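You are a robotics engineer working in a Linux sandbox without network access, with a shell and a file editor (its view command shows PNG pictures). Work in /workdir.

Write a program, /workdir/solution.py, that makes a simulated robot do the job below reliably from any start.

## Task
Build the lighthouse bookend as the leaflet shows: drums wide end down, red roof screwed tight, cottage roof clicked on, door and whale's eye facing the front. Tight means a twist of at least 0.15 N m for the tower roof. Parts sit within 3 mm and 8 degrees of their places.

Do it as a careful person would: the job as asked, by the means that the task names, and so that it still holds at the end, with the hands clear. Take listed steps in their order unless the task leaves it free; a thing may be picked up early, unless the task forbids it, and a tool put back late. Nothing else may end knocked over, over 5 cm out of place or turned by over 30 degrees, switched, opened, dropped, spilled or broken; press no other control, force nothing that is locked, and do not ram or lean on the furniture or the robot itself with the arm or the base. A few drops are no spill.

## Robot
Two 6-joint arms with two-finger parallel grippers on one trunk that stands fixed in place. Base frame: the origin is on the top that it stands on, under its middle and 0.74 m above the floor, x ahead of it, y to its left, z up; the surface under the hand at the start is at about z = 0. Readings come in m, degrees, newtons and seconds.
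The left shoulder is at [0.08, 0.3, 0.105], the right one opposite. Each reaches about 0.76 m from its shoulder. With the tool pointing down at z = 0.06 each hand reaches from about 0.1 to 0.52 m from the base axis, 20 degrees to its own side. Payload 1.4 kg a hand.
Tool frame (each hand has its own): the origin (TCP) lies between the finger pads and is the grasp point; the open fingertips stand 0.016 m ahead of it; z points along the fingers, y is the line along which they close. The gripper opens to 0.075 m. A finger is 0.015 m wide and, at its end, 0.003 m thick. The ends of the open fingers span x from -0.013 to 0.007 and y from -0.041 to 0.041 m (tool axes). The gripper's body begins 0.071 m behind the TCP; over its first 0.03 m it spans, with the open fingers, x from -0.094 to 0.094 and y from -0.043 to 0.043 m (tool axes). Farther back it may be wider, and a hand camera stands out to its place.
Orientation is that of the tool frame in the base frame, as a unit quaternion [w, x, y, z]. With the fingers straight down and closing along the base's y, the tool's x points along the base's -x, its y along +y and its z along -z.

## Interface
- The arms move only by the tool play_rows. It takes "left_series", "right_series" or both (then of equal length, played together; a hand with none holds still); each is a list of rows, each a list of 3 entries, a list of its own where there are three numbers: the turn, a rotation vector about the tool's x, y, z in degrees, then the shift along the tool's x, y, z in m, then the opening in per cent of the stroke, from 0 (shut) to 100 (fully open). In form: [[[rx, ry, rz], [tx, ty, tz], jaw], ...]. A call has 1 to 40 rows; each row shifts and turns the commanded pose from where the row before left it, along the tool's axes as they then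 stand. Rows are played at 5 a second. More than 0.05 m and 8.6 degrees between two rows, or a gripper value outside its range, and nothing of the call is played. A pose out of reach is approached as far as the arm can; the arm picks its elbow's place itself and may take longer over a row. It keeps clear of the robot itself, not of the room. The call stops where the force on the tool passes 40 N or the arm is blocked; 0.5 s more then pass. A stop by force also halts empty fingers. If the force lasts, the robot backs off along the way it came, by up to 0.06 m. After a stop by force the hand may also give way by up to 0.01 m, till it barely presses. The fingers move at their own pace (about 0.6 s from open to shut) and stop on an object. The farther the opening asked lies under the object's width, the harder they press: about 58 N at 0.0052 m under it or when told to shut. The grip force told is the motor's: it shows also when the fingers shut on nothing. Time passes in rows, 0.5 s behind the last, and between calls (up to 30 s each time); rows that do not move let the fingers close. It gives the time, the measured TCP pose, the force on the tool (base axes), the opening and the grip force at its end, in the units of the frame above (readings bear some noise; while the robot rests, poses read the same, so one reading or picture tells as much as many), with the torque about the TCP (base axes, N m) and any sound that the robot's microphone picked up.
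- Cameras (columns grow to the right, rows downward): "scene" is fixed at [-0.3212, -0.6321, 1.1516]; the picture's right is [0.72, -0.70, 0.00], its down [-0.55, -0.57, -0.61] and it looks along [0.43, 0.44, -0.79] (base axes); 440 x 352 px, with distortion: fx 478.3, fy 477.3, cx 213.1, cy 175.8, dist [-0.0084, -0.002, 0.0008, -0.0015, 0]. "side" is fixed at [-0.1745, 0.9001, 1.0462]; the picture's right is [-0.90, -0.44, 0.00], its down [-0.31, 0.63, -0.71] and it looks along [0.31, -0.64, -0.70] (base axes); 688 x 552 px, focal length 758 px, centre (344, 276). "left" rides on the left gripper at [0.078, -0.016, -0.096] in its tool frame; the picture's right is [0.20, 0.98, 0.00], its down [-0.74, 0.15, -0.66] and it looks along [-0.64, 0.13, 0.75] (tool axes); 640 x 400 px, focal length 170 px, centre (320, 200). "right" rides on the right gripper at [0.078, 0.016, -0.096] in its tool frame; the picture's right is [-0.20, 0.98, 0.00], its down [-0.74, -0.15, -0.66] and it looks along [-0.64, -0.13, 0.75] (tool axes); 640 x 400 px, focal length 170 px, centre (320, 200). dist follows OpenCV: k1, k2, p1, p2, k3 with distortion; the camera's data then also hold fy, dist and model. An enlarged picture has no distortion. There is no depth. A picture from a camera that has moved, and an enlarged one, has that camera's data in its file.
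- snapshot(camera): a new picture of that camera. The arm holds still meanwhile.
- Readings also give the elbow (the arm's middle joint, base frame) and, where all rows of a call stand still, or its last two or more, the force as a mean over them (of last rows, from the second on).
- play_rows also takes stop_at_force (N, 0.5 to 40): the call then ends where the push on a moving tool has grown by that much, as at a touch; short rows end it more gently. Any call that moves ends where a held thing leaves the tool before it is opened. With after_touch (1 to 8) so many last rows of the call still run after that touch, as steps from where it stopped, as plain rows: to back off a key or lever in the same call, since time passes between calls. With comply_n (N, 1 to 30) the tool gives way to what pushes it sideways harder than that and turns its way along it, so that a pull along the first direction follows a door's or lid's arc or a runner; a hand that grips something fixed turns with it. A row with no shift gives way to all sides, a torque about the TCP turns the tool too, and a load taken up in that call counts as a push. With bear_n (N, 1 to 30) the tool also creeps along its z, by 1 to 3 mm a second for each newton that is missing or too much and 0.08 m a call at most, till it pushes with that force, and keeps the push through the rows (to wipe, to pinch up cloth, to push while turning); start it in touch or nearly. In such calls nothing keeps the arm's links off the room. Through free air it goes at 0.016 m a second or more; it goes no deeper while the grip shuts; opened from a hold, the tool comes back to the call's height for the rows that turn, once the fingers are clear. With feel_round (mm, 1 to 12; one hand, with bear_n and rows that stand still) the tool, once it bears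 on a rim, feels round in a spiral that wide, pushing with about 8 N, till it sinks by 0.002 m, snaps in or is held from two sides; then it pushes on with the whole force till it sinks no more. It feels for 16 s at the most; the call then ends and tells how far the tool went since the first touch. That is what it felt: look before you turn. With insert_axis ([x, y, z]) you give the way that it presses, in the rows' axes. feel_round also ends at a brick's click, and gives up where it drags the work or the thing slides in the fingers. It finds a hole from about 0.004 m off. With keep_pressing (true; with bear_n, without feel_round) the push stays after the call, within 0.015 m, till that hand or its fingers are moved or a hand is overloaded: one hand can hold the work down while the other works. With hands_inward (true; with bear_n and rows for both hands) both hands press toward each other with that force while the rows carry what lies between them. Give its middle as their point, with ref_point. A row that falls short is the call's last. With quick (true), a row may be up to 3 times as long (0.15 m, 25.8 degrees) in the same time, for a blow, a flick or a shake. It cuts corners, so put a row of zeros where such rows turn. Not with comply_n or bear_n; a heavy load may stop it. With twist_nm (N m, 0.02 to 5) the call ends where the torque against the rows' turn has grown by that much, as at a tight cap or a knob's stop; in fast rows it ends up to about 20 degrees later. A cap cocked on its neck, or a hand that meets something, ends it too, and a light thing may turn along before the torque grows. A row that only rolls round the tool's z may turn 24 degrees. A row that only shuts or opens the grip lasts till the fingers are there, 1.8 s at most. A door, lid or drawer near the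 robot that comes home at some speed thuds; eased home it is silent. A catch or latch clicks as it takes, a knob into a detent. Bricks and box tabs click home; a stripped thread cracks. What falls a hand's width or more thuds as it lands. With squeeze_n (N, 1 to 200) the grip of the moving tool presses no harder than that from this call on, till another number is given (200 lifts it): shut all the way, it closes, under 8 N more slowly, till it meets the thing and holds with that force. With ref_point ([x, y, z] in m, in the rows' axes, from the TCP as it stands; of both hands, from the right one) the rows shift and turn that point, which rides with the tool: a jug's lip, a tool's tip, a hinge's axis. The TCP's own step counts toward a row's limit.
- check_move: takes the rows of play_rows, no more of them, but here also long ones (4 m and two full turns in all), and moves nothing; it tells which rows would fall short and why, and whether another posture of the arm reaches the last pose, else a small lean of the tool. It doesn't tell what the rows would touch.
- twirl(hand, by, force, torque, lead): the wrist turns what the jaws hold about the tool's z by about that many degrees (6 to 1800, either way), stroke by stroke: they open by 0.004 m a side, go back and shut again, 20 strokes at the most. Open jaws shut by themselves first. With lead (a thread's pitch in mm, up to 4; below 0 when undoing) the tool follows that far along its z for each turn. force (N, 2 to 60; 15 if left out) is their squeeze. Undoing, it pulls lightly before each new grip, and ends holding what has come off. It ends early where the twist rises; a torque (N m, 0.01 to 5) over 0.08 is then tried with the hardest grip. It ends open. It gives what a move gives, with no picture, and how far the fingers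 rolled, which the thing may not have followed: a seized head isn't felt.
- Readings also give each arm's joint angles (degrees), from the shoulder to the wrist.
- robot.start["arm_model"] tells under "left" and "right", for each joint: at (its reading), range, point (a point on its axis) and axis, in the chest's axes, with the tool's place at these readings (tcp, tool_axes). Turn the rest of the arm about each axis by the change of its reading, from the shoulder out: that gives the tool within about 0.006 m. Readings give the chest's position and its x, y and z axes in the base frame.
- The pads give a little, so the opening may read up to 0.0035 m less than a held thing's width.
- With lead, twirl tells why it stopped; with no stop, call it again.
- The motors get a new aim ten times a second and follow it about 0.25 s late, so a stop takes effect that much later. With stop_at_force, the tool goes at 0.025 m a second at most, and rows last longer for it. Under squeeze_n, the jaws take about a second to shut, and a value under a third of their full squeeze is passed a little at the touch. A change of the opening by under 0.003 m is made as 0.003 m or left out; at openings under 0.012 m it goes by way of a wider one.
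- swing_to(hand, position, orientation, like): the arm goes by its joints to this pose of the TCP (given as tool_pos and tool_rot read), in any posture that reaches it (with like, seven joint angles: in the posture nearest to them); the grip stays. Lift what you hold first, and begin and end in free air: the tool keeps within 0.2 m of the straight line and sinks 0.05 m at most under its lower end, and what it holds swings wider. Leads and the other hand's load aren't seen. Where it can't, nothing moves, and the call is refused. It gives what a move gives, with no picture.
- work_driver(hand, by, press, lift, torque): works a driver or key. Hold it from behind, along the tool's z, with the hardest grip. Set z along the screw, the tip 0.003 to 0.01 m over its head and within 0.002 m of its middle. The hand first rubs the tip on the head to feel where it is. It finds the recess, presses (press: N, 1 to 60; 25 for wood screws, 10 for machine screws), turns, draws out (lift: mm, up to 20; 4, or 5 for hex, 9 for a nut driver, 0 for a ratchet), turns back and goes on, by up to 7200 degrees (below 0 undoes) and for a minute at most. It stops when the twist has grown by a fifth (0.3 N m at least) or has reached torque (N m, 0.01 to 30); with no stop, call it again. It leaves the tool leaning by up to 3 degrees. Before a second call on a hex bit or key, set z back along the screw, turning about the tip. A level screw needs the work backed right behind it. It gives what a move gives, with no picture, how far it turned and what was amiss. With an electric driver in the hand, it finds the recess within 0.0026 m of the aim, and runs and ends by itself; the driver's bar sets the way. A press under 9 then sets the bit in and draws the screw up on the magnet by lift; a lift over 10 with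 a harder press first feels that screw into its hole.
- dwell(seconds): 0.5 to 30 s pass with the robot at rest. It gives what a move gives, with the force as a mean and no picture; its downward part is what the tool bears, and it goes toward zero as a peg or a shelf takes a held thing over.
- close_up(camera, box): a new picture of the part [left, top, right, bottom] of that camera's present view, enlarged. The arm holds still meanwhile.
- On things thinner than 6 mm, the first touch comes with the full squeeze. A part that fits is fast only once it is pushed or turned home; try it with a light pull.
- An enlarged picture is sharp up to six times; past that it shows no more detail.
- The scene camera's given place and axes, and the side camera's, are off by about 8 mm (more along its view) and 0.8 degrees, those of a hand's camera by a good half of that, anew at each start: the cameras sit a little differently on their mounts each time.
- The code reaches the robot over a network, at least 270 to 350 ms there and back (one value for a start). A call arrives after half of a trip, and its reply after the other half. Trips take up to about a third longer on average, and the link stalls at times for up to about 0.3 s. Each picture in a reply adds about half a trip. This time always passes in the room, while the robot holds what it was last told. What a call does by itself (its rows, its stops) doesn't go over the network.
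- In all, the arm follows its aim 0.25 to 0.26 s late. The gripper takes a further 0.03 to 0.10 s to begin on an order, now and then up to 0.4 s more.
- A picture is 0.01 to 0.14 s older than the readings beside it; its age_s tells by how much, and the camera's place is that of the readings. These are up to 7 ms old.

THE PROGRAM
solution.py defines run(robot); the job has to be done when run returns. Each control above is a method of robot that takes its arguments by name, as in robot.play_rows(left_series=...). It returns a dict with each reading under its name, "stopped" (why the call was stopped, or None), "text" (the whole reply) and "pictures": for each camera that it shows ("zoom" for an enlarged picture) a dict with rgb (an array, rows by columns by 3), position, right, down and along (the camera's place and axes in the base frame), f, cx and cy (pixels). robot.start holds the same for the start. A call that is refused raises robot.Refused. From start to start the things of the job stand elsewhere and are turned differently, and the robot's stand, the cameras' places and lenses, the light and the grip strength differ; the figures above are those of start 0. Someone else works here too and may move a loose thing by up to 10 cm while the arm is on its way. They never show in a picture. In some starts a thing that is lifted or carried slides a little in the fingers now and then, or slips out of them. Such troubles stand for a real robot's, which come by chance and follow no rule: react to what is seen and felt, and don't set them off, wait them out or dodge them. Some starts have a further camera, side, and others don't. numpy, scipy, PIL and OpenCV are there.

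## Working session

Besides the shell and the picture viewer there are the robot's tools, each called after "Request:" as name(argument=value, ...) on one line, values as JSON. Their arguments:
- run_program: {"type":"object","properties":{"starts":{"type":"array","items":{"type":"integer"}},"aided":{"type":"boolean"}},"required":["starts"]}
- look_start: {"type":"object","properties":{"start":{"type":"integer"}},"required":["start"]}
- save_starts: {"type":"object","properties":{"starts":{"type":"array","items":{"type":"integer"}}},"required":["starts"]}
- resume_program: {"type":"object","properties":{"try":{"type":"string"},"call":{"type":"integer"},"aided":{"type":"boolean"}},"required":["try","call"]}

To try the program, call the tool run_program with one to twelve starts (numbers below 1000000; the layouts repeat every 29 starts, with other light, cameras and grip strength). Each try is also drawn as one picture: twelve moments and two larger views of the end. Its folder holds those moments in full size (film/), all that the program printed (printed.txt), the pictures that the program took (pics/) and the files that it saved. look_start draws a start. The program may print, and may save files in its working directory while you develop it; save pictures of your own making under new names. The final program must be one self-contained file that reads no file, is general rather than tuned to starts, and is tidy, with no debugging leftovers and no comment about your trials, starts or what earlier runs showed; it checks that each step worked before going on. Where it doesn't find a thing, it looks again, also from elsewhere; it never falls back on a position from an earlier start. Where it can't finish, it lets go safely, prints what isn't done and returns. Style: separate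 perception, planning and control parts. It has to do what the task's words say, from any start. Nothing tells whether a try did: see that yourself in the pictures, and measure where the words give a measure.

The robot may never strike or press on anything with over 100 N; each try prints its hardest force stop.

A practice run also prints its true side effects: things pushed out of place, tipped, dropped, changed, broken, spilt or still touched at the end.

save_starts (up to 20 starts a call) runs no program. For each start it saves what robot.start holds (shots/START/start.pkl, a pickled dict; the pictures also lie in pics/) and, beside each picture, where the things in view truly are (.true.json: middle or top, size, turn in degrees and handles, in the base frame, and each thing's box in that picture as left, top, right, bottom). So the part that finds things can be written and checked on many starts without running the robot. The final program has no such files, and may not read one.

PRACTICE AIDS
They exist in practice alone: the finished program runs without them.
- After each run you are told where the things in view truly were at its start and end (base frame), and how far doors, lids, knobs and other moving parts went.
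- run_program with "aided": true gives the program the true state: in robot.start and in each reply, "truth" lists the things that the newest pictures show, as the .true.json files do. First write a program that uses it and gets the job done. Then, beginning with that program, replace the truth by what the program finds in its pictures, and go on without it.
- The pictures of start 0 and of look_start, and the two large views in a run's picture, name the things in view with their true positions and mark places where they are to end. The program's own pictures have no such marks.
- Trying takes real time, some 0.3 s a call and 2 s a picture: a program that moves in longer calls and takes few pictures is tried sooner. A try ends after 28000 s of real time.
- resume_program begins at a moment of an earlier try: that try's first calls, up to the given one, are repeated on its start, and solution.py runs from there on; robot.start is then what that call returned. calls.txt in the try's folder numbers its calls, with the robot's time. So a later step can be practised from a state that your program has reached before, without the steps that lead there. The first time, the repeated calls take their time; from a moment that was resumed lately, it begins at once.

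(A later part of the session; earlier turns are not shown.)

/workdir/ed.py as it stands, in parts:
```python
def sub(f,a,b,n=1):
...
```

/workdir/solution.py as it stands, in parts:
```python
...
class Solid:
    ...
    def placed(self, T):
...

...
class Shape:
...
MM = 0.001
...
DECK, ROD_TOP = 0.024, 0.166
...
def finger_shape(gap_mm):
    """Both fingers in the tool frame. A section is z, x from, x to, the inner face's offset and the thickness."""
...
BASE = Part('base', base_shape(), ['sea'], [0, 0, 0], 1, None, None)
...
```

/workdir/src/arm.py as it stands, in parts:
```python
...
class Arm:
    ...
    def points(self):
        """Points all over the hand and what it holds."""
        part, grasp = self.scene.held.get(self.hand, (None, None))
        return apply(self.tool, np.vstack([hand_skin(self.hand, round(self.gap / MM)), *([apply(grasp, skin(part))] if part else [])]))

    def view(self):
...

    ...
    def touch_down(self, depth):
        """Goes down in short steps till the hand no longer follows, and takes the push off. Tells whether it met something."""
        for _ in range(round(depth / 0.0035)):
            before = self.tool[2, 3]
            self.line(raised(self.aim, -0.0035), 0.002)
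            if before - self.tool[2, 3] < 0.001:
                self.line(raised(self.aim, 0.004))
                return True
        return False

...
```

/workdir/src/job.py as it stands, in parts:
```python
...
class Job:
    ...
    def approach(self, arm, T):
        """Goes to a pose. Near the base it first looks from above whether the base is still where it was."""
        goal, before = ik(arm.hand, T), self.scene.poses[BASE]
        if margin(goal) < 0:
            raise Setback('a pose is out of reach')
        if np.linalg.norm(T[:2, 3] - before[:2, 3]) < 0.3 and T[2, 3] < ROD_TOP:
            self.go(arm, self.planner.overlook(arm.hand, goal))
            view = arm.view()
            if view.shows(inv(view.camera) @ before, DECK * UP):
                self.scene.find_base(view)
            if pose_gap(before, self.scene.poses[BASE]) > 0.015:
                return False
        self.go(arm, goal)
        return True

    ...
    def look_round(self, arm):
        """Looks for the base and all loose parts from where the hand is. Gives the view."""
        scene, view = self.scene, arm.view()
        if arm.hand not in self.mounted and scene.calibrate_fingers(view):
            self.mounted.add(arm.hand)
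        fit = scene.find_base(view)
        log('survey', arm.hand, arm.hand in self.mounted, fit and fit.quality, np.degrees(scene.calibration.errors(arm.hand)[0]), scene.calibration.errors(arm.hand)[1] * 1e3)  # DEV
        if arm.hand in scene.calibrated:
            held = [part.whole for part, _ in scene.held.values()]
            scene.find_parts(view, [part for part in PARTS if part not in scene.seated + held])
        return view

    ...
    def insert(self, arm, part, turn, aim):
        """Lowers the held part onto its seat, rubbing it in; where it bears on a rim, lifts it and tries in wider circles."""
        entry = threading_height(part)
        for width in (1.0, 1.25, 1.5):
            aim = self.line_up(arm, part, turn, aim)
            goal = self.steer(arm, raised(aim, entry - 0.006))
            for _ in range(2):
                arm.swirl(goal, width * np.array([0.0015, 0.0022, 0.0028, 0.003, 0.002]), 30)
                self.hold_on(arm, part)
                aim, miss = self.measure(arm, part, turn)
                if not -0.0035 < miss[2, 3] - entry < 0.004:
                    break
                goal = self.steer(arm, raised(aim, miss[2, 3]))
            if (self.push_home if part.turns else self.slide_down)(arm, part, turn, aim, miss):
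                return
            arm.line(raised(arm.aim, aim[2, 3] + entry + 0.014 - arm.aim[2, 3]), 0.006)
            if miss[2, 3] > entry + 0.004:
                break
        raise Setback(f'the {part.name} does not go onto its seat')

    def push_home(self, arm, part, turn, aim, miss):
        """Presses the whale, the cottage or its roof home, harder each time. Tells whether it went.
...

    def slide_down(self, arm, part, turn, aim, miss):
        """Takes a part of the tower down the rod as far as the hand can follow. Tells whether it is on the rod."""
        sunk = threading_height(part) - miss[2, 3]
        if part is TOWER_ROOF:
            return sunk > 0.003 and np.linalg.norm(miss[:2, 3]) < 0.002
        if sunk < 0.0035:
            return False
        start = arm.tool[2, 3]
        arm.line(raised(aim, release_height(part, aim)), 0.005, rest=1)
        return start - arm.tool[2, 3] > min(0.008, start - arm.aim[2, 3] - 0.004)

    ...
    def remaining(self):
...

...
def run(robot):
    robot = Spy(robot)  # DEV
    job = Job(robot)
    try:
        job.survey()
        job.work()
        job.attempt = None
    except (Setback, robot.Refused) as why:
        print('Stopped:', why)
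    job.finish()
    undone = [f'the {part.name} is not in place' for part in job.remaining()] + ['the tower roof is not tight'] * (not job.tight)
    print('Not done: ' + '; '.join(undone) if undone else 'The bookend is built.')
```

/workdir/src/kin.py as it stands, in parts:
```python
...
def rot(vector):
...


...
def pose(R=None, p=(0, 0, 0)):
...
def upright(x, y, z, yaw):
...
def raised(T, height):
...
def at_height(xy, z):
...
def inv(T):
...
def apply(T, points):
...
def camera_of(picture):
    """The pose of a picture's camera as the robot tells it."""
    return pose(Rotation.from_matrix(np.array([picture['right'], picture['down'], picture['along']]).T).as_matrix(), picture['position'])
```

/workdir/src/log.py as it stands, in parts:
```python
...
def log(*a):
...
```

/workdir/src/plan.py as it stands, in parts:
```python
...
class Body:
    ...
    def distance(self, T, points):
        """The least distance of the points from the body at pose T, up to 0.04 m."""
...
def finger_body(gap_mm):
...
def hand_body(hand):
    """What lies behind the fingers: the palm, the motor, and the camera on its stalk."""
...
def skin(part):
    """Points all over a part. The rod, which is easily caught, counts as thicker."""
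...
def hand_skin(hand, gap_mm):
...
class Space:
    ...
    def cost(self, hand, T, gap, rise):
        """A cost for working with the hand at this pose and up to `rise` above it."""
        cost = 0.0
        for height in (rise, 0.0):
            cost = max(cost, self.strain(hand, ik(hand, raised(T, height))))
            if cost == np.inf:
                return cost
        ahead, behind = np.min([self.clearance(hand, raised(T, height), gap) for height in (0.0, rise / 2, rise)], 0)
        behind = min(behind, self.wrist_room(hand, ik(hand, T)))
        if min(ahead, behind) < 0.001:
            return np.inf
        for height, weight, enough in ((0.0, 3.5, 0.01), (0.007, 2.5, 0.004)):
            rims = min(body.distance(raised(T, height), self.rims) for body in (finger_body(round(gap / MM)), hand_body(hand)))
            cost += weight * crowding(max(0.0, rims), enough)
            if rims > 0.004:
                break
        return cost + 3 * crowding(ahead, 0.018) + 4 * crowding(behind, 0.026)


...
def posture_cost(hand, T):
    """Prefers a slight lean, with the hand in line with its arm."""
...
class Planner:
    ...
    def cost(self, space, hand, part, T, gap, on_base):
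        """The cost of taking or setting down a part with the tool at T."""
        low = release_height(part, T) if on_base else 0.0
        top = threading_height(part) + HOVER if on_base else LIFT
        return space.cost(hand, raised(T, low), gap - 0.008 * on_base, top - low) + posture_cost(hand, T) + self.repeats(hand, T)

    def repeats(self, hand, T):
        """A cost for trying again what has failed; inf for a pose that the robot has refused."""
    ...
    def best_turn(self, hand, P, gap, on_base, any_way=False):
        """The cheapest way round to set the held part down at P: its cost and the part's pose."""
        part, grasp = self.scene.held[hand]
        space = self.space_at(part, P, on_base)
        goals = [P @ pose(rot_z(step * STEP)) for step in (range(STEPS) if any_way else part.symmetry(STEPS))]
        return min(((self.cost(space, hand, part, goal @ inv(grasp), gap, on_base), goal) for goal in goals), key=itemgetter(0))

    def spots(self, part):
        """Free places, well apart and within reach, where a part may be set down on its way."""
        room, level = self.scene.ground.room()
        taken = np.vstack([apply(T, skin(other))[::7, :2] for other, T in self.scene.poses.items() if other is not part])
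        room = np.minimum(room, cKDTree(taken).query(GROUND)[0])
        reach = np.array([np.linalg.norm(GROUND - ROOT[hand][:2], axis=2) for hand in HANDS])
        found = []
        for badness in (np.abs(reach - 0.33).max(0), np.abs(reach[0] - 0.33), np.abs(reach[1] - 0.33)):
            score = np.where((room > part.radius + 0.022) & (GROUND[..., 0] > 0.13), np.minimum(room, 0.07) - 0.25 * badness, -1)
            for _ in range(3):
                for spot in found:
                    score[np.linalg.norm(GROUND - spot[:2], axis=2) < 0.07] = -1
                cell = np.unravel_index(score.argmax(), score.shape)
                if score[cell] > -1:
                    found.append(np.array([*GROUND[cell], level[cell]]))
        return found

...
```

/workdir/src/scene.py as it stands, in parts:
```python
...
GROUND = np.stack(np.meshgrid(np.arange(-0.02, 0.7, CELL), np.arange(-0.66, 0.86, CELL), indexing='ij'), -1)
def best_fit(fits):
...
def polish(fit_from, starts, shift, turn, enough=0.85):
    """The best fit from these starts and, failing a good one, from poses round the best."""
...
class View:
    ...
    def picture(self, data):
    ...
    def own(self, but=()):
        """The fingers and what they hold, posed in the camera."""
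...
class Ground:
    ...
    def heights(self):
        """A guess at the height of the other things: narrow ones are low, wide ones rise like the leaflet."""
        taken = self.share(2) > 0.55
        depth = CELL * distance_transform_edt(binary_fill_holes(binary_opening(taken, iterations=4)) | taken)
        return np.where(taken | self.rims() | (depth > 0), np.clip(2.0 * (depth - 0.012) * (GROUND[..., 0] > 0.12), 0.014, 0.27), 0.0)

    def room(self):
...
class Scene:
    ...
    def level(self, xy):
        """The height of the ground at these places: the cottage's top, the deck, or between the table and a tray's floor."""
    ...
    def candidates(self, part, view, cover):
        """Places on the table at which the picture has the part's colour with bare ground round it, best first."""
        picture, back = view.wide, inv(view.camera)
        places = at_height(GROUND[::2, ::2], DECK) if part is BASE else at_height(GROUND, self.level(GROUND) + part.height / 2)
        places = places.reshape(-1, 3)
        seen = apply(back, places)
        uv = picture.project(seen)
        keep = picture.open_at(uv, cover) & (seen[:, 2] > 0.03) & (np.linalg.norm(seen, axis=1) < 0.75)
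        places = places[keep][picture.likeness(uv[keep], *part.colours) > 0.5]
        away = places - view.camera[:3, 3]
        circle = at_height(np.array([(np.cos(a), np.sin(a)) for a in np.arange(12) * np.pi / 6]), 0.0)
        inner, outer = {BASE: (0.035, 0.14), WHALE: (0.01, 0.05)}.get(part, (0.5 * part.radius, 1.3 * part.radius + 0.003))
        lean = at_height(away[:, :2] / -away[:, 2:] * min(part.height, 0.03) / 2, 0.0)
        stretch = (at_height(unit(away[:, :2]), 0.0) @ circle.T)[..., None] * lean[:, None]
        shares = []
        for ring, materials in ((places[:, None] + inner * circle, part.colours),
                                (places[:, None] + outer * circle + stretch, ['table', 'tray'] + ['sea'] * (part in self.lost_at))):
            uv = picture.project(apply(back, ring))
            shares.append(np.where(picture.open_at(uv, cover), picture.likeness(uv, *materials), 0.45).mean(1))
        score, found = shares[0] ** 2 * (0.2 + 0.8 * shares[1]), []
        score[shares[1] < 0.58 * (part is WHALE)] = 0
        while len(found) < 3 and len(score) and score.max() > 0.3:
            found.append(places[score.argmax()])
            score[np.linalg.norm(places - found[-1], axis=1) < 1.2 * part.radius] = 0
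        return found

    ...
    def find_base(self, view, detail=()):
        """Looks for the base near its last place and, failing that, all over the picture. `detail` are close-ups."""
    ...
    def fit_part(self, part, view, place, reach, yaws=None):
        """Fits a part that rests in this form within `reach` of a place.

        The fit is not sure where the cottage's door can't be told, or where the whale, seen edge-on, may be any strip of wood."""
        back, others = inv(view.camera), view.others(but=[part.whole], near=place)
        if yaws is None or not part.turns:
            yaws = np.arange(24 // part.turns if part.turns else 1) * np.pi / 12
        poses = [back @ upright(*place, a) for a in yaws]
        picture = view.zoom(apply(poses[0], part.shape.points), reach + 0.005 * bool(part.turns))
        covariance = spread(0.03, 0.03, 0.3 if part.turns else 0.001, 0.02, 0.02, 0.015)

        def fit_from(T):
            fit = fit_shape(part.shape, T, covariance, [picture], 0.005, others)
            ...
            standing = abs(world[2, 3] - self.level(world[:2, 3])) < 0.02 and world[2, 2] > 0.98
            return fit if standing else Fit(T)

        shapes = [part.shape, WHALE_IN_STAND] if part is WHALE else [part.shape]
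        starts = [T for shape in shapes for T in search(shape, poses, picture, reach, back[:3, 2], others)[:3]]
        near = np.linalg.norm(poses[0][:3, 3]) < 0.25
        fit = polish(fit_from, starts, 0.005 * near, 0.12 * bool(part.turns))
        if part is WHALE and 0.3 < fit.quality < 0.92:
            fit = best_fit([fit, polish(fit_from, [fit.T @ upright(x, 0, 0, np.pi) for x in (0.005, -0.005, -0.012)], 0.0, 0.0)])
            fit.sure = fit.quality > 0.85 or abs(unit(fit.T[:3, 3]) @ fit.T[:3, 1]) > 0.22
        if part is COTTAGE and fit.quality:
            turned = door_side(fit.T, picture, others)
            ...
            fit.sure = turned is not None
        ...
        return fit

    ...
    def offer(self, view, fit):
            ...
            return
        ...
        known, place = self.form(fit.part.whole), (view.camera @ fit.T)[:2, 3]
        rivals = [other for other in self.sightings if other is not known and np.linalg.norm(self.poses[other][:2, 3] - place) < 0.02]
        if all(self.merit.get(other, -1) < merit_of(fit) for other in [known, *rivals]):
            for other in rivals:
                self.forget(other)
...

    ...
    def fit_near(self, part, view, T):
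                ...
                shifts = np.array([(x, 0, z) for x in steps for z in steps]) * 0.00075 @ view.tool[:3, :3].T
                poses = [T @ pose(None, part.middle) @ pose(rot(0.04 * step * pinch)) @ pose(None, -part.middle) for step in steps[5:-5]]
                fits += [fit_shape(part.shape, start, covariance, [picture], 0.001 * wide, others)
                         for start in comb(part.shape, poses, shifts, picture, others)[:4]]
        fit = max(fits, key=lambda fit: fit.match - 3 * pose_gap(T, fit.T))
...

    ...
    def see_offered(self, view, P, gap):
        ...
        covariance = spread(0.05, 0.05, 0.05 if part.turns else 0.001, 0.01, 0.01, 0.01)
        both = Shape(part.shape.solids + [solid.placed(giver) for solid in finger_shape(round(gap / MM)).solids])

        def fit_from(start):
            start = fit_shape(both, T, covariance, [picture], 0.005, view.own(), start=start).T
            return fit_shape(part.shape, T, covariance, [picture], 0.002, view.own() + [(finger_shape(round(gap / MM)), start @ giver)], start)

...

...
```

```bash
cd /workdir && python - <<'EOF'
from ed import *
sub('kin.py','''    return pose(Rotation.from_matrix(np.array([picture['right'], picture['down'], picture['along']]).T).as_matrix(), picture['position'])
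''','''    axes = np.array([picture['right'], picture['down'], picture['along']]).T
    return pose(Rotation.from_matrix(axes).as_matrix(), picture['position'])
''')
sub('scene.py','''        return np.where(taken | self.rims() | (depth > 0), np.clip(2.0 * (depth - 0.012) * (GROUND[..., 0] > 0.12), 0.014, 0.27), 0.0)
''','''        rise = np.clip(2.0 * (depth - 0.012) * (GROUND[..., 0] > 0.12), 0.014, 0.27)
        return np.where(taken | self.rims() | (depth > 0), rise, 0.0)
''')
sub('scene.py','''        places = at_height(GROUND[::2, ::2], DECK) if part is BASE else at_height(GROUND, self.level(GROUND) + part.height / 2)
        places = places.reshape(-1, 3)
''','''        cells, heights = (GROUND[::2, ::2], DECK) if part is BASE else (GROUND, self.level(GROUND) + part.height / 2)
        places = at_height(cells, heights).reshape(-1, 3)
''')
sub('scene.py','''        shares = []
        for ring, materials in ((places[:, None] + inner * circle, part.colours),
                                (places[:, None] + outer * circle + stretch, ['table', 'tray'] + ['sea'] * (part in self.lost_at))):
''','''        shares, grounds = [], ['table', 'tray'] + ['sea'] * (part in self.lost_at)
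        for ring, materials in ((places[:, None] + inner * circle, part.colours),
                                (places[:, None] + outer * circle + stretch, grounds)):
''')
sub('scene.py','''        The fit is not sure where the cottage's door can't be told, or where the whale, seen edge-on, may be any strip of wood."""
''','''        The fit is unsure where the cottage's door can't be told, or where the whale, edge-on, may be any strip of wood."""
''')
sub('scene.py','''            fit = best_fit([fit, polish(fit_from, [fit.T @ upright(x, 0, 0, np.pi) for x in (0.005, -0.005, -0.012)], 0.0, 0.0)])
''','''            flips = [fit.T @ upright(x, 0, 0, np.pi) for x in (0.005, -0.005, -0.012)]
            fit = best_fit([fit, polish(fit_from, flips, 0.0, 0.0)])
''')
sub('scene.py','''        rivals = [other for other in self.sightings if other is not known and np.linalg.norm(self.poses[other][:2, 3] - place) < 0.02]
''','''        rivals = [other for other in self.sightings
                  if other is not known and np.linalg.norm(self.poses[other][:2, 3] - place) < 0.02]
''')
sub('scene.py','''                poses = [T @ pose(None, part.middle) @ pose(rot(0.04 * step * pinch)) @ pose(None, -part.middle) for step in steps[5:-5]]
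''','''                poses = [T @ pose(None, part.middle) @ pose(rot(0.04 * step * pinch)) @ pose(None, -part.middle)
                         for step in steps[5:-5]]
''')
sub('scene.py','''        both = Shape(part.shape.solids + [solid.placed(giver) for solid in finger_shape(round(gap / MM)).solids])
''','''        fingers = finger_shape(round(gap / MM))
        both = Shape(part.shape.solids + [solid.placed(giver) for solid in fingers.solids])
''')
sub('scene.py','''view.own() + [(finger_shape(round(gap / MM)), start @ giver)], start)''','''view.own() + [(fingers, start @ giver)], start)''')
sub('plan.py','''        for height, weight, enough in ((0.0, 3.5, 0.01), (0.007, 2.5, 0.004)):
            rims = min(body.distance(raised(T, height), self.rims) for body in (finger_body(round(gap / MM)), hand_body(hand)))
''','''        bodies = finger_body(round(gap / MM)), hand_body(hand)
        for height, weight, enough in ((0.0, 3.5, 0.01), (0.007, 2.5, 0.004)):
            rims = min(body.distance(raised(T, height), self.rims) for body in bodies)
''')
sub('plan.py','''        return space.cost(hand, raised(T, low), gap - 0.008 * on_base, top - low) + posture_cost(hand, T) + self.repeats(hand, T)
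''','''        tightness = space.cost(hand, raised(T, low), gap - 0.008 * on_base, top - low)
        return tightness + posture_cost(hand, T) + self.repeats(hand, T)
''')
sub('plan.py','''        return min(((self.cost(space, hand, part, goal @ inv(grasp), gap, on_base), goal) for goal in goals), key=itemgetter(0))
''','''        costs = [self.cost(space, hand, part, goal @ inv(grasp), gap, on_base) for goal in goals]
        return min(zip(costs, goals), key=itemgetter(0))
''')
sub('plan.py','''        found = []
        for badness in (np.abs(reach - 0.33).max(0), np.abs(reach[0] - 0.33), np.abs(reach[1] - 0.33)):
            score = np.where((room > part.radius + 0.022) & (GROUND[..., 0] > 0.13), np.minimum(room, 0.07) - 0.25 * badness, -1)
''','''        free, found = (room > part.radius + 0.022) & (GROUND[..., 0] > 0.13), []
        for badness in (np.abs(reach - 0.33).max(0), np.abs(reach[0] - 0.33), np.abs(reach[1] - 0.33)):
            score = np.where(free, np.minimum(room, 0.07) - 0.25 * badness, -1)
''')
sub('arm.py','''        return apply(self.tool, np.vstack([hand_skin(self.hand, round(self.gap / MM)), *([apply(grasp, skin(part))] if part else [])]))
''','''        load = [apply(grasp, skin(part))] if part else []
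        return apply(self.tool, np.vstack([hand_skin(self.hand, round(self.gap / MM)), *load]))
''')
sub('arm.py','''Goes down in short steps till the hand no longer follows, and takes the push off. Tells whether it met something.''','''Goes down in short steps till the hand no longer follows, and eases off. Tells whether it met something.''')
sub('job.py','''    undone = [f'the {part.name} is not in place' for part in job.remaining()] + ['the tower roof is not tight'] * (not job.tight)
''','''    undone = [f'the {part.name} is not in place' for part in job.remaining()]
    if not job.tight:
        undone.append('the tower roof is not tight')
''')
sub('job.py','''        fit = scene.find_base(view)
        log('survey', arm.hand, arm.hand in self.mounted, fit and fit.quality,''','''        scene.find_base(view)
        log('survey', arm.hand, arm.hand in self.mounted, view.basefit.quality,''')
sub('job.py','''            if (self.push_home if part.turns else self.slide_down)(arm, part, turn, aim, miss):
                return
''','''            home = self.push_home(arm, part, turn, aim, miss) if part.turns else self.slide_down(arm, part, aim, miss)
            if home:
                return
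''')
sub('job.py','''def slide_down(self, arm, part, turn, aim, miss):''','''def slide_down(self, arm, part, aim, miss):''')
EOF
python build.py; python /tmp/dead.py; sed -n 1,20p solution.py; md5sum solution.py; cp solution.py tmp/solution_057.py
```

```text
2447 lines; longest 126
dups []
unused ['__init__']
attrs never read set()
"""Builds the lighthouse bookend with two arms and their hand cameras.

Perception fits edge models of the kit to the pictures and calibrates the arms on the base. Planning chooses grips,
resting places and routes. Control moves the arms and takes the leaflet's steps, checking each before the next.
"""
from collections import Counter, namedtuple
from copy import copy
from functools import lru_cache
from heapq import heappop, heappush
from itertools import islice, product
from operator import itemgetter

import cv2
import numpy as np
from scipy.ndimage import binary_fill_holes, binary_opening, distance_transform_edt, gaussian_filter1d, label
from scipy.spatial import ConvexHull, cKDTree
from scipy.spatial.transform import Rotation

# ======================================================================================================================
# GEOMETRY: poses, the arms, and models of the kit
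8cfd639296c448d422d525a06926177a  solution.py
```

Request:
run_program(starts=[1160,1161,1162,1163,1164,1165,1166,1167,1168,1169], aided=false)

```text
start 1160: the program ran to its end; ended at 1619 s after 1109 calls; force stops 0; side effects: none; picture: runs/057_start1160/film.png
truly, at the start (base frame, m): bookend base middle [0.381, -0.058, 0.083], turned 99.0 degrees; rock disc middle [0.166, 0.26, 0.007], turned 73.0 degrees; large red drum middle [0.355, 0.315, 0.018], turned -90.0 degrees; large white drum middle [0.355, 0.23, 0.018], turned -90.0 degrees; small red drum middle [0.336, 0.129, 0.016], turned 65.0 degrees; small white drum middle [0.265, 0.315, 0.016], turned -90.0 degrees; gallery disc middle [0.371, 0.453, 0.006], turned 93.0 degrees; lantern drum middle [0.445, 0.187, 0.016], turned -90.0 degrees; toy cottage middle [0.258, -0.284, 0.023], turned -101.0 degrees; toy whale middle [0.234, -0.399, 0.027], turned -101.0 degrees; tower roof middle [0.445, 0.273, 0.022], turned -90.0 degrees; cottage roof middle [0.365, -0.306, 0.017], turned -101.0 degrees; tower tray middle [0.355, 0.23, 0.006], turned -90.0 degrees; island tray middle [0.324, -0.359, 0.01], turned -101.0 degrees; lighthouse bookend leaflet middle [0.625, -0.048, 0.133], turned -91.0 degrees
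truly, at the end (base frame, m): bookend base middle [0.381, -0.058, 0.083], turned 99.0 degrees; rock disc middle [0.367, -0.083, 0.031], turned -66.0 degrees; large red drum middle [0.367, -0.083, 0.05], turned -94.0 degrees; large white drum middle [0.367, -0.083, 0.074], turned -126.0 degrees; small red drum middle [0.367, -0.083, 0.096], turned 89.0 degrees; small white drum middle [0.367, -0.083, 0.116], turned 167.0 degrees; gallery disc middle [0.367, -0.083, 0.131], turned 12.0 degrees; lantern drum middle [0.367, -0.083, 0.147], turned -112.0 degrees; toy cottage middle [0.346, 0.003, 0.041], turned 99.0 degrees; toy whale middle [0.412, -0.01, 0.031], turned 99.0 degrees; tower roof middle [0.367, -0.083, 0.172], turned 153.0 degrees; cottage roof middle [0.346, 0.003, 0.061], turned -80.0 degrees; island tray middle [0.324, -0.359, 0.01], turned -102.0 degrees; tower tray middle [0.355, 0.23, 0.006], turned -90.0 degrees
Setback: the arm did not get through
The bookend is built.

start 1161: the program ran to its end; ended at 334 s after 251 calls; force stops 0; side effects: none; picture: runs/057_start1161/film.png
truly, at the start (base frame, m): bookend base middle [0.202, -0.072, 0.083], turned 157.0 degrees; rock disc middle [0.479, -0.075, 0.007], turned -76.0 degrees; large red drum middle [0.348, 0.325, 0.018], turned -100.0 degrees; large white drum middle [0.334, 0.241, 0.018], turned -100.0 degrees; small red drum middle [0.319, 0.157, 0.016], turned -100.0 degrees; small white drum middle [0.259, 0.34, 0.016], turned -100.0 degrees; gallery disc middle [0.245, 0.256, 0.012], turned -100.0 degrees; lantern drum middle [0.415, 0.183, 0.016], turned -100.0 degrees; toy cottage middle [0.211, -0.341, 0.023], turned -107.0 degrees; toy whale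 middle [0.245, -0.404, 0.025], turned 13.0 degrees; tower roof middle [0.424, 0.284, 0.022], turned 66.0 degrees; cottage roof middle [0.355, -0.327, 0.017], turned -128.0 degrees; tower tray middle [0.334, 0.241, 0.006], turned -100.0 degrees; island tray middle [0.315, -0.38, 0.01], turned -81.0 degrees; lighthouse bookend leaflet middle [0.631, -0.058, 0.133], turned -90.0 degrees
truly, at the end (base frame, m): bookend base middle [0.202, -0.072, 0.083], turned 157.0 degrees; rock disc middle [0.479, -0.075, 0.007], turned -76.0 degrees; large red drum middle [0.348, 0.325, 0.018], turned -100.0 degrees; large white drum middle [0.334, 0.241, 0.018], turned -100.0 degrees; small red drum middle [0.319, 0.157, 0.016], turned -100.0 degrees; small white drum middle [0.259, 0.34, 0.016], turned -100.0 degrees; gallery disc middle [0.245, 0.256, 0.012], turned -100.0 degrees; lantern drum middle [0.415, 0.183, 0.016], turned -100.0 degrees; toy cottage middle [0.211, -0.341, 0.023], turned -107.0 degrees; toy whale middle [0.245, -0.404, 0.025], turned 13.0 degrees; tower roof middle [0.424, 0.284, 0.022], turned 66.0 degrees; cottage roof middle [0.355, -0.327, 0.017], turned -128.0 degrees; island tray middle [0.315, -0.38, 0.01], turned -81.0 degrees; tower tray middle [0.334, 0.241, 0.006], turned -100.0 degrees
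Setback: the whale cannot be reached
Setback: the whale cannot be reached
Setback: the whale cannot be reached
Setback: the whale cannot be reached
Setback: the whale cannot be reached
Setback: the whale cannot be reached
Setback: the whale cannot be reached
Setback: the whale cannot be reached
Setback: the whale cannot be reached
Setback: the whale cannot be reached
Setback: the whale cannot be reached
Setback: the whale cannot be reached
Stopped: a step has failed too often
Not done: the whale is not in place; the cottage is not in place; the cottage roof is not in place; the rock disc is not in place; the large red drum is not in place; the large white drum is not in place; the small red drum is not in place; the small white drum is not in place; the gallery disc is not in place; the lantern drum is not in place; the tower roof is not in place; the tower roof is not tight

start 1162: the program ran to its end; ended at 1490 s after 1004 calls; force stops 0; side effects: none; picture: runs/057_start1162/film.png
truly, at the start (base frame, m): bookend base middle [0.163, -0.056, 0.083], turned 80.0 degrees; rock disc middle [0.14, 0.131, 0.007], turned 141.0 degrees; large red drum middle [0.369, 0.317, 0.018], turned -14.0 degrees; large white drum middle [0.355, 0.23, 0.018], turned -90.0 degrees; small red drum middle [0.355, 0.145, 0.016], turned -90.0 degrees; small white drum middle [0.265, 0.315, 0.016], turned -90.0 degrees; gallery disc middle [0.333, -0.005, 0.006], turned 111.0 degrees; lantern drum middle [0.456, 0.202, 0.016], turned -161.0 degrees; toy cottage middle [0.208, -0.328, 0.023], turned -82.0 degrees; toy whale middle [0.225, -0.445, 0.027], turned -82.0 degrees; tower roof middle [0.445, 0.273, 0.022], turned -90.0 degrees; cottage roof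 middle [0.317, -0.313, 0.017], turned -82.0 degrees; tower tray middle [0.355, 0.23, 0.006], turned -90.0 degrees; island tray middle [0.296, -0.376, 0.01], turned -82.0 degrees; lighthouse bookend leaflet middle [0.624, -0.05, 0.133], turned -90.0 degrees
truly, at the end (base frame, m): bookend base middle [0.162, -0.056, 0.083], turned 80.0 degrees; rock disc middle [0.14, -0.075, 0.031], turned 62.0 degrees; large red drum middle [0.14, -0.075, 0.05], turned 171.0 degrees; large white drum middle [0.14, -0.075, 0.074], turned 171.0 degrees; small red drum middle [0.14, -0.075, 0.096], turned 178.0 degrees; small white drum middle [0.14, -0.075, 0.116], turned 103.0 degrees; gallery disc middle [0.14, -0.075, 0.131], turned 66.0 degrees; lantern drum middle [0.14, -0.075, 0.147], turned 129.0 degrees; toy cottage middle [0.148, 0.013, 0.041], turned 79.0 degrees; toy whale middle [0.206, -0.021, 0.031], turned 80.0 degrees; tower roof middle [0.14, -0.075, 0.172], turned 152.0 degrees; cottage roof middle [0.148, 0.013, 0.061], turned 79.0 degrees; island tray middle [0.296, -0.376, 0.01], turned -82.0 degrees; tower tray middle [0.355, 0.23, 0.006], turned -90.0 degrees
The bookend is built.

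start 1163: the program ran to its end; ended at 1261 s after 849 calls; force stops 0; side effects: none; picture: runs/057_start1163/film.png
truly, at the start (base frame, m): bookend base middle [0.392, 0.256, 0.083], turned -80.0 degrees; rock disc middle [0.156, 0.269, 0.007], turned 75.0 degrees; large red drum middle [0.355, 0.615, 0.018], turned -90.0 degrees; large white drum middle [0.339, 0.52, 0.018], turned 153.0 degrees; small red drum middle [0.355, 0.445, 0.016], turned -90.0 degrees; small white drum middle [0.265, 0.615, 0.016], turned -90.0 degrees; gallery disc middle [0.236, 0.741, 0.006], turned 145.0 degrees; lantern drum middle [0.445, 0.487, 0.016], turned -90.0 degrees; toy cottage middle [0.185, -0.03, 0.023], turned -79.0 degrees; toy whale middle [0.208, -0.145, 0.027], turned -79.0 degrees; tower roof middle [0.445, 0.573, 0.022], turned -90.0 degrees; cottage roof middle [0.293, -0.009, 0.017], turned -79.0 degrees; tower tray middle [0.355, 0.53, 0.006], turned -90.0 degrees; island tray middle [0.275, -0.074, 0.01], turned -79.0 degrees
truly, at the end (base frame, m): bookend base middle [0.392, 0.256, 0.083], turned -80.0 degrees; rock disc middle [0.406, 0.281, 0.031], turned 10.0 degrees; large red drum middle [0.406, 0.281, 0.05], turned -141.0 degrees; large white drum middle [0.406, 0.281, 0.074], turned 164.0 degrees; small red drum middle [0.406, 0.281, 0.096], turned -111.0 degrees; small white drum middle [0.406, 0.281, 0.116], turned 140.0 degrees; gallery disc middle [0.406, 0.281, 0.131], turned 66.0 degrees; lantern drum middle [0.406, 0.281, 0.147], turned -49.0 degrees; toy cottage middle [0.429, 0.196, 0.041], turned -80.0 degrees; toy whale middle [0.362, 0.208, 0.031], turned -80.0 degrees; tower roof middle [0.406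, 0.281, 0.172], turned -178.0 degrees; cottage roof middle [0.429, 0.196, 0.061], turned -80.0 degrees; tower tray middle [0.355, 0.53, 0.006], turned -90.0 degrees
The bookend is built.

start 1164: the program ran to its end; ended at 1224 s after 817 calls; force stops 0; side effects: none; picture: runs/057_start1164/film.png
truly, at the start (base frame, m): bookend base middle [0.261, -0.023, 0.083], turned 178.0 degrees; rock disc middle [0.443, 0.002, 0.007], turned 5.0 degrees; large red drum middle [0.355, 0.315, 0.018], turned -90.0 degrees; large white drum middle [0.355, 0.23, 0.018], turned -90.0 degrees; small red drum middle [0.355, 0.145, 0.016], turned -90.0 degrees; small white drum middle [0.265, 0.315, 0.016], turned -90.0 degrees; gallery disc middle [0.147, 0.193, 0.006], turned 91.0 degrees; lantern drum middle [0.445, 0.187, 0.016], turned -90.0 degrees; toy cottage middle [0.22, -0.21, 0.023], turned 162.0 degrees; toy whale middle [0.222, -0.319, 0.027], turned -86.0 degrees; tower roof middle [0.445, 0.273, 0.022], turned -90.0 degrees; cottage roof middle [0.331, -0.204, 0.017], turned 130.0 degrees; tower tray middle [0.355, 0.23, 0.006], turned -90.0 degrees; island tray middle [0.298, -0.256, 0.01], turned -86.0 degrees; lighthouse bookend leaflet middle [0.629, -0.04, 0.133], turned -90.0 degrees
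truly, at the end (base frame, m): bookend base middle [0.26, -0.023, 0.083], turned 178.0 degrees; rock disc middle [0.282, -0.042, 0.031], turned -165.0 degrees; large red drum middle [0.282, -0.041, 0.05], turned -151.0 degrees; large white drum middle [0.282, -0.042, 0.074], turned -136.0 degrees; small red drum middle [0.282, -0.041, 0.096], turned -136.0 degrees; small white drum middle [0.282, -0.041, 0.116], turned 179.0 degrees; gallery disc middle [0.282, -0.042, 0.131], turned -91.0 degrees; lantern drum middle [0.282, -0.042, 0.147], turned -168.0 degrees; toy cottage middle [0.194, -0.047, 0.041], turned 178.0 degrees; toy whale middle [0.219, 0.016, 0.031], turned 178.0 degrees; tower roof middle [0.282, -0.042, 0.172], turned -159.0 degrees; cottage roof middle [0.194, -0.047, 0.061], turned 179.0 degrees; island tray middle [0.298, -0.256, 0.01], turned -86.0 degrees; tower tray middle [0.355, 0.23, 0.006], turned -90.0 degrees
The bookend is built.

start 1165: the program ran to its end; ended at 1384 s after 896 calls; force stops 0; side effects: none; picture: runs/057_start1165/film.png
truly, at the start (base frame, m): bookend base middle [0.255, 0.0, 0.083], turned 10.0 degrees; rock disc middle [0.289, -0.136, 0.007], turned 12.0 degrees; large red drum middle [0.338, 0.345, 0.018], turned -86.0 degrees; large white drum middle [0.344, 0.26, 0.018], turned -86.0 degrees; small red drum middle [0.359, 0.185, 0.016], turned -68.0 degrees; small white drum middle [0.248, 0.338, 0.016], turned -86.0 degrees; gallery disc middle [0.617, 0.184, 0.006], turned -170.0 degrees; lantern drum middle [0.437, 0.223, 0.016], turned -86.0 degrees; toy cottage middle [0.204, -0.254, 0.023], turned -22.0 degrees; toy whale middle [0.206, -0.384, 0.027], turned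 -89.0 degrees; tower roof middle [0.431, 0.309, 0.022], turned -86.0 degrees; cottage roof middle [0.318, -0.239, 0.017], turned -134.0 degrees; tower tray middle [0.344, 0.26, 0.006], turned -86.0 degrees; island tray middle [0.285, -0.325, 0.01], turned -89.0 degrees; lighthouse bookend leaflet middle [0.624, -0.097, 0.133], turned -89.0 degrees
truly, at the end (base frame, m): bookend base middle [0.255, 0.0, 0.083], turned 10.0 degrees; rock disc middle [0.23, 0.014, 0.031], turned 36.0 degrees; large red drum middle [0.23, 0.014, 0.05], turned -153.0 degrees; large white drum middle [0.23, 0.014, 0.074], turned -138.0 degrees; small red drum middle [0.23, 0.014, 0.096], turned -117.0 degrees; small white drum middle [0.23, 0.014, 0.116], turned -104.0 degrees; gallery disc middle [0.23, 0.014, 0.131], turned 141.0 degrees; lantern drum middle [0.23, 0.014, 0.147], turned -137.0 degrees; toy cottage middle [0.315, 0.036, 0.041], turned 10.0 degrees; toy whale middle [0.303, -0.03, 0.031], turned 10.0 degrees; tower roof middle [0.23, 0.014, 0.172], turned 171.0 degrees; cottage roof middle [0.315, 0.036, 0.061], turned 9.0 degrees; island tray middle [0.285, -0.325, 0.01], turned -89.0 degrees; tower tray middle [0.344, 0.26, 0.006], turned -86.0 degrees
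Setback: the large red drum has slipped from the fingers
The bookend is built.

start 1166: the program ran to its end; ended at 1348 s after 893 calls; force stops 0; side effects: none; picture: runs/057_start1166/film.png
truly, at the start (base frame, m): bookend base middle [0.361, -0.056, 0.083], turned -178.0 degrees; rock disc middle [0.278, 0.054, 0.007], turned 89.0 degrees; large red drum middle [0.348, 0.307, 0.018], turned -138.0 degrees; large white drum middle [0.357, 0.215, 0.018], turned -99.0 degrees; small red drum middle [0.339, 0.137, 0.016], turned -157.0 degrees; small white drum middle [0.252, 0.313, 0.016], turned -120.0 degrees; gallery disc middle [0.317, 0.451, 0.006], turned 17.0 degrees; lantern drum middle [0.445, 0.187, 0.016], turned -90.0 degrees; toy cottage middle [0.225, -0.298, 0.023], turned -91.0 degrees; toy whale middle [0.231, -0.363, 0.025], turned -127.0 degrees; tower roof middle [0.445, 0.273, 0.022], turned -90.0 degrees; cottage roof middle [0.333, -0.279, 0.017], turned 172.0 degrees; tower tray middle [0.355, 0.23, 0.006], turned -90.0 degrees; island tray middle [0.304, -0.36, 0.01], turned -91.0 degrees; lighthouse bookend leaflet middle [0.624, -0.05, 0.133], turned -90.0 degrees
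truly, at the end (base frame, m): bookend base middle [0.36, -0.056, 0.083], turned -178.0 degrees; rock disc middle [0.382, -0.073, 0.031], turned 34.0 degrees; large red drum middle [0.383, -0.073, 0.05], turned -153.0 degrees; large white drum middle [0.383, -0.074, 0.074], turned -157.0 degrees; small red drum middle [0.383, -0.074, 0.096], turned 174.0 degrees; small white drum middle [0.383, -0.074, 0.116], turned 150.0 degrees; gallery disc middle [0.382, -0.073, 0.131], turned 21.0 degrees; lantern drum middle [0.382, -0.073, 0.147], turned -59.0 degrees; toy cottage middle [0.295, -0.084, 0.041], turned -177.0 degrees; toy whale middle [0.317, -0.019, 0.031], turned -179.0 degrees; tower roof middle [0.383, -0.073, 0.172], turned -114.0 degrees; cottage roof middle [0.295, -0.084, 0.061], turned -178.0 degrees; island tray middle [0.304, -0.36, 0.01], turned -91.0 degrees; tower tray middle [0.355, 0.23, 0.006], turned -90.0 degrees
The bookend is built.

start 1167: the program ran to its end; ended at 1264 s after 878 calls; force stops 0; side effects: none; picture: runs/057_start1167/film.png
truly, at the start (base frame, m): bookend base middle [0.21, -0.092, 0.083], turned -171.0 degrees; rock disc middle [0.263, 0.177, 0.013], turned 2.0 degrees; large red drum middle [0.335, 0.303, 0.018], turned -85.0 degrees; large white drum middle [0.342, 0.218, 0.018], turned -85.0 degrees; small red drum middle [0.348, 0.133, 0.016], turned -85.0 degrees; small white drum middle [0.245, 0.295, 0.016], turned -85.0 degrees; gallery disc middle [0.44, -0.145, 0.006], turned 165.0 degrees; lantern drum middle [0.426, 0.187, 0.016], turned 1.0 degrees; toy cottage middle [0.21, -0.359, 0.023], turned -93.0 degrees; toy whale middle [0.203, -0.476, 0.027], turned -93.0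 degrees; tower roof middle [0.41, 0.26, 0.022], turned 2.0 degrees; cottage roof middle [0.32, -0.366, 0.017], turned -93.0 degrees; tower tray middle [0.342, 0.218, 0.006], turned -85.0 degrees; island tray middle [0.287, -0.424, 0.01], turned -93.0 degrees; lighthouse bookend leaflet middle [0.63, -0.12, 0.133], turned -91.0 degrees
truly, at the end (base frame, m): bookend base middle [0.21, -0.092, 0.083], turned -171.0 degrees; rock disc middle [0.235, -0.106, 0.031], turned -3.0 degrees; large red drum middle [0.235, -0.107, 0.05], turned -143.0 degrees; large white drum middle [0.235, -0.107, 0.074], turned -138.0 degrees; small red drum middle [0.235, -0.106, 0.096], turned -121.0 degrees; small white drum middle [0.235, -0.107, 0.116], turned -175.0 degrees; gallery disc middle [0.235, -0.106, 0.131], turned -162.0 degrees; lantern drum middle [0.235, -0.106, 0.147], turned -50.0 degrees; toy cottage middle [0.149, -0.128, 0.041], turned -171.0 degrees; toy whale middle [0.162, -0.062, 0.031], turned -171.0 degrees; tower roof middle [0.235, -0.107, 0.172], turned -45.0 degrees; cottage roof middle [0.149, -0.128, 0.061], turned 9.0 degrees; island tray middle [0.286, -0.424, 0.01], turned -94.0 degrees; tower tray middle [0.342, 0.218, 0.006], turned -85.0 degrees
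The bookend is built.

start 1168: the program ran to its end; ended at 1383 s after 919 calls; force stops 0; side effects: none; picture: runs/057_start1168/film.png
truly, at the start (base frame, m): bookend base middle [0.297, 0.237, 0.083], turned -163.0 degrees; rock disc middle [0.231, 0.414, 0.013], turned -76.0 degrees; large red drum middle [0.275, 0.601, 0.018], turned -76.0 degrees; large white drum middle [0.297, 0.519, 0.018], turned -76.0 degrees; small red drum middle [0.328, 0.43, 0.016], turned 19.0 degrees; small white drum middle [0.22, 0.573, 0.016], turned 16.0 degrees; gallery disc middle [0.53, 0.611, 0.006], turned 154.0 degrees; lantern drum middle [0.394, 0.5, 0.016], turned -76.0 degrees; toy cottage middle [0.23, -0.019, 0.023], turned -92.0 degrees; toy whale middle [0.227, -0.073, 0.025], turned 22.0 degrees; tower roof middle [0.373, 0.583, 0.022], turned -76.0 degrees; cottage roof middle [0.329, -0.039, 0.017], turned 78.0 degrees; tower tray middle [0.297, 0.519, 0.006], turned -76.0 degrees; island tray middle [0.307, -0.082, 0.01], turned -92.0 degrees
truly, at the end (base frame, m): bookend base middle [0.297, 0.237, 0.083], turned -163.0 degrees; rock disc middle [0.323, 0.226, 0.031], turned -45.0 degrees; large red drum middle [0.323, 0.226, 0.05], turned -150.0 degrees; large white drum middle [0.323, 0.226, 0.074], turned -133.0 degrees; small red drum middle [0.323, 0.226, 0.096], turned -70.0 degrees; small white drum middle [0.324, 0.226, 0.116], turned -28.0 degrees; gallery disc middle [0.323, 0.226, 0.131], turned 95.0 degrees; lantern drum middle [0.323, 0.226, 0.147], turned -163.0 degrees; toy cottage middle [0.242, 0.193, 0.041], turned -164.0 degrees; toy whale middle [0.245, 0.261, 0.031], turned -163.0 degrees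; tower roof middle [0.323, 0.226, 0.172], turned -146.0 degrees; cottage roof middle [0.242, 0.193, 0.061], turned -164.0 degrees; tower tray middle [0.297, 0.519, 0.006], turned -76.0 degrees
The bookend is built.

start 1169: the program ran to its end; ended at 1223 s after 766 calls; force stops 0; side effects: none; picture: runs/057_start1169/film.png
truly, at the start (base frame, m): bookend base middle [0.25, -0.012, 0.083], turned 168.0 degrees; rock disc middle [0.138, 0.15, 0.007], turned 105.0 degrees; large red drum middle [0.361, 0.35, 0.018], turned -157.0 degrees; large white drum middle [0.35, 0.262, 0.018], turned -87.0 degrees; small red drum middle [0.355, 0.177, 0.016], turned -87.0 degrees; small white drum middle [0.255, 0.341, 0.016], turned -87.0 degrees; gallery disc middle [0.456, 0.011, 0.006], turned 57.0 degrees; lantern drum middle [0.442, 0.224, 0.016], turned -87.0 degrees; toy cottage middle [0.259, -0.225, 0.023], turned -126.0 degrees; toy whale middle [0.292, -0.314, 0.025], turned -36.0 degrees; tower roof middle [0.448, 0.311, 0.022], turned -59.0 degrees; cottage roof middle [0.364, -0.216, 0.017], turned -161.0 degrees; tower tray middle [0.35, 0.262, 0.006], turned -87.0 degrees; island tray middle [0.332, -0.291, 0.01], turned -82.0 degrees; lighthouse bookend leaflet middle [0.624, -0.05, 0.133], turned -90.0 degrees
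truly, at the end (base frame, m): bookend base middle [0.25, -0.012, 0.083], turned 168.0 degrees; rock disc middle [0.268, -0.035, 0.031], turned -164.0 degrees; large red drum middle [0.268, -0.035, 0.05], turned -156.0 degrees; large white drum middle [0.268, -0.035, 0.074], turned -144.0 degrees; small red drum middle [0.268, -0.035, 0.096], turned -144.0 degrees; small white drum middle [0.268, -0.035, 0.116], turned -115.0 degrees; gallery disc middle [0.268, -0.035, 0.131], turned 30.0 degrees; lantern drum middle [0.268, -0.035, 0.147], turned -129.0 degrees; toy cottage middle [0.18, -0.024, 0.041], turned 168.0 degrees; toy whale middle [0.217, 0.034, 0.031], turned 168.0 degrees; tower roof middle [0.268, -0.035, 0.172], turned -106.0 degrees; cottage roof middle [0.18, -0.024, 0.061], turned -12.0 degrees; island tray middle [0.332, -0.291, 0.01], turned -82.0 degrees; tower tray middle [0.35, 0.262, 0.006], turned -87.0 degrees
The bookend is built.
```

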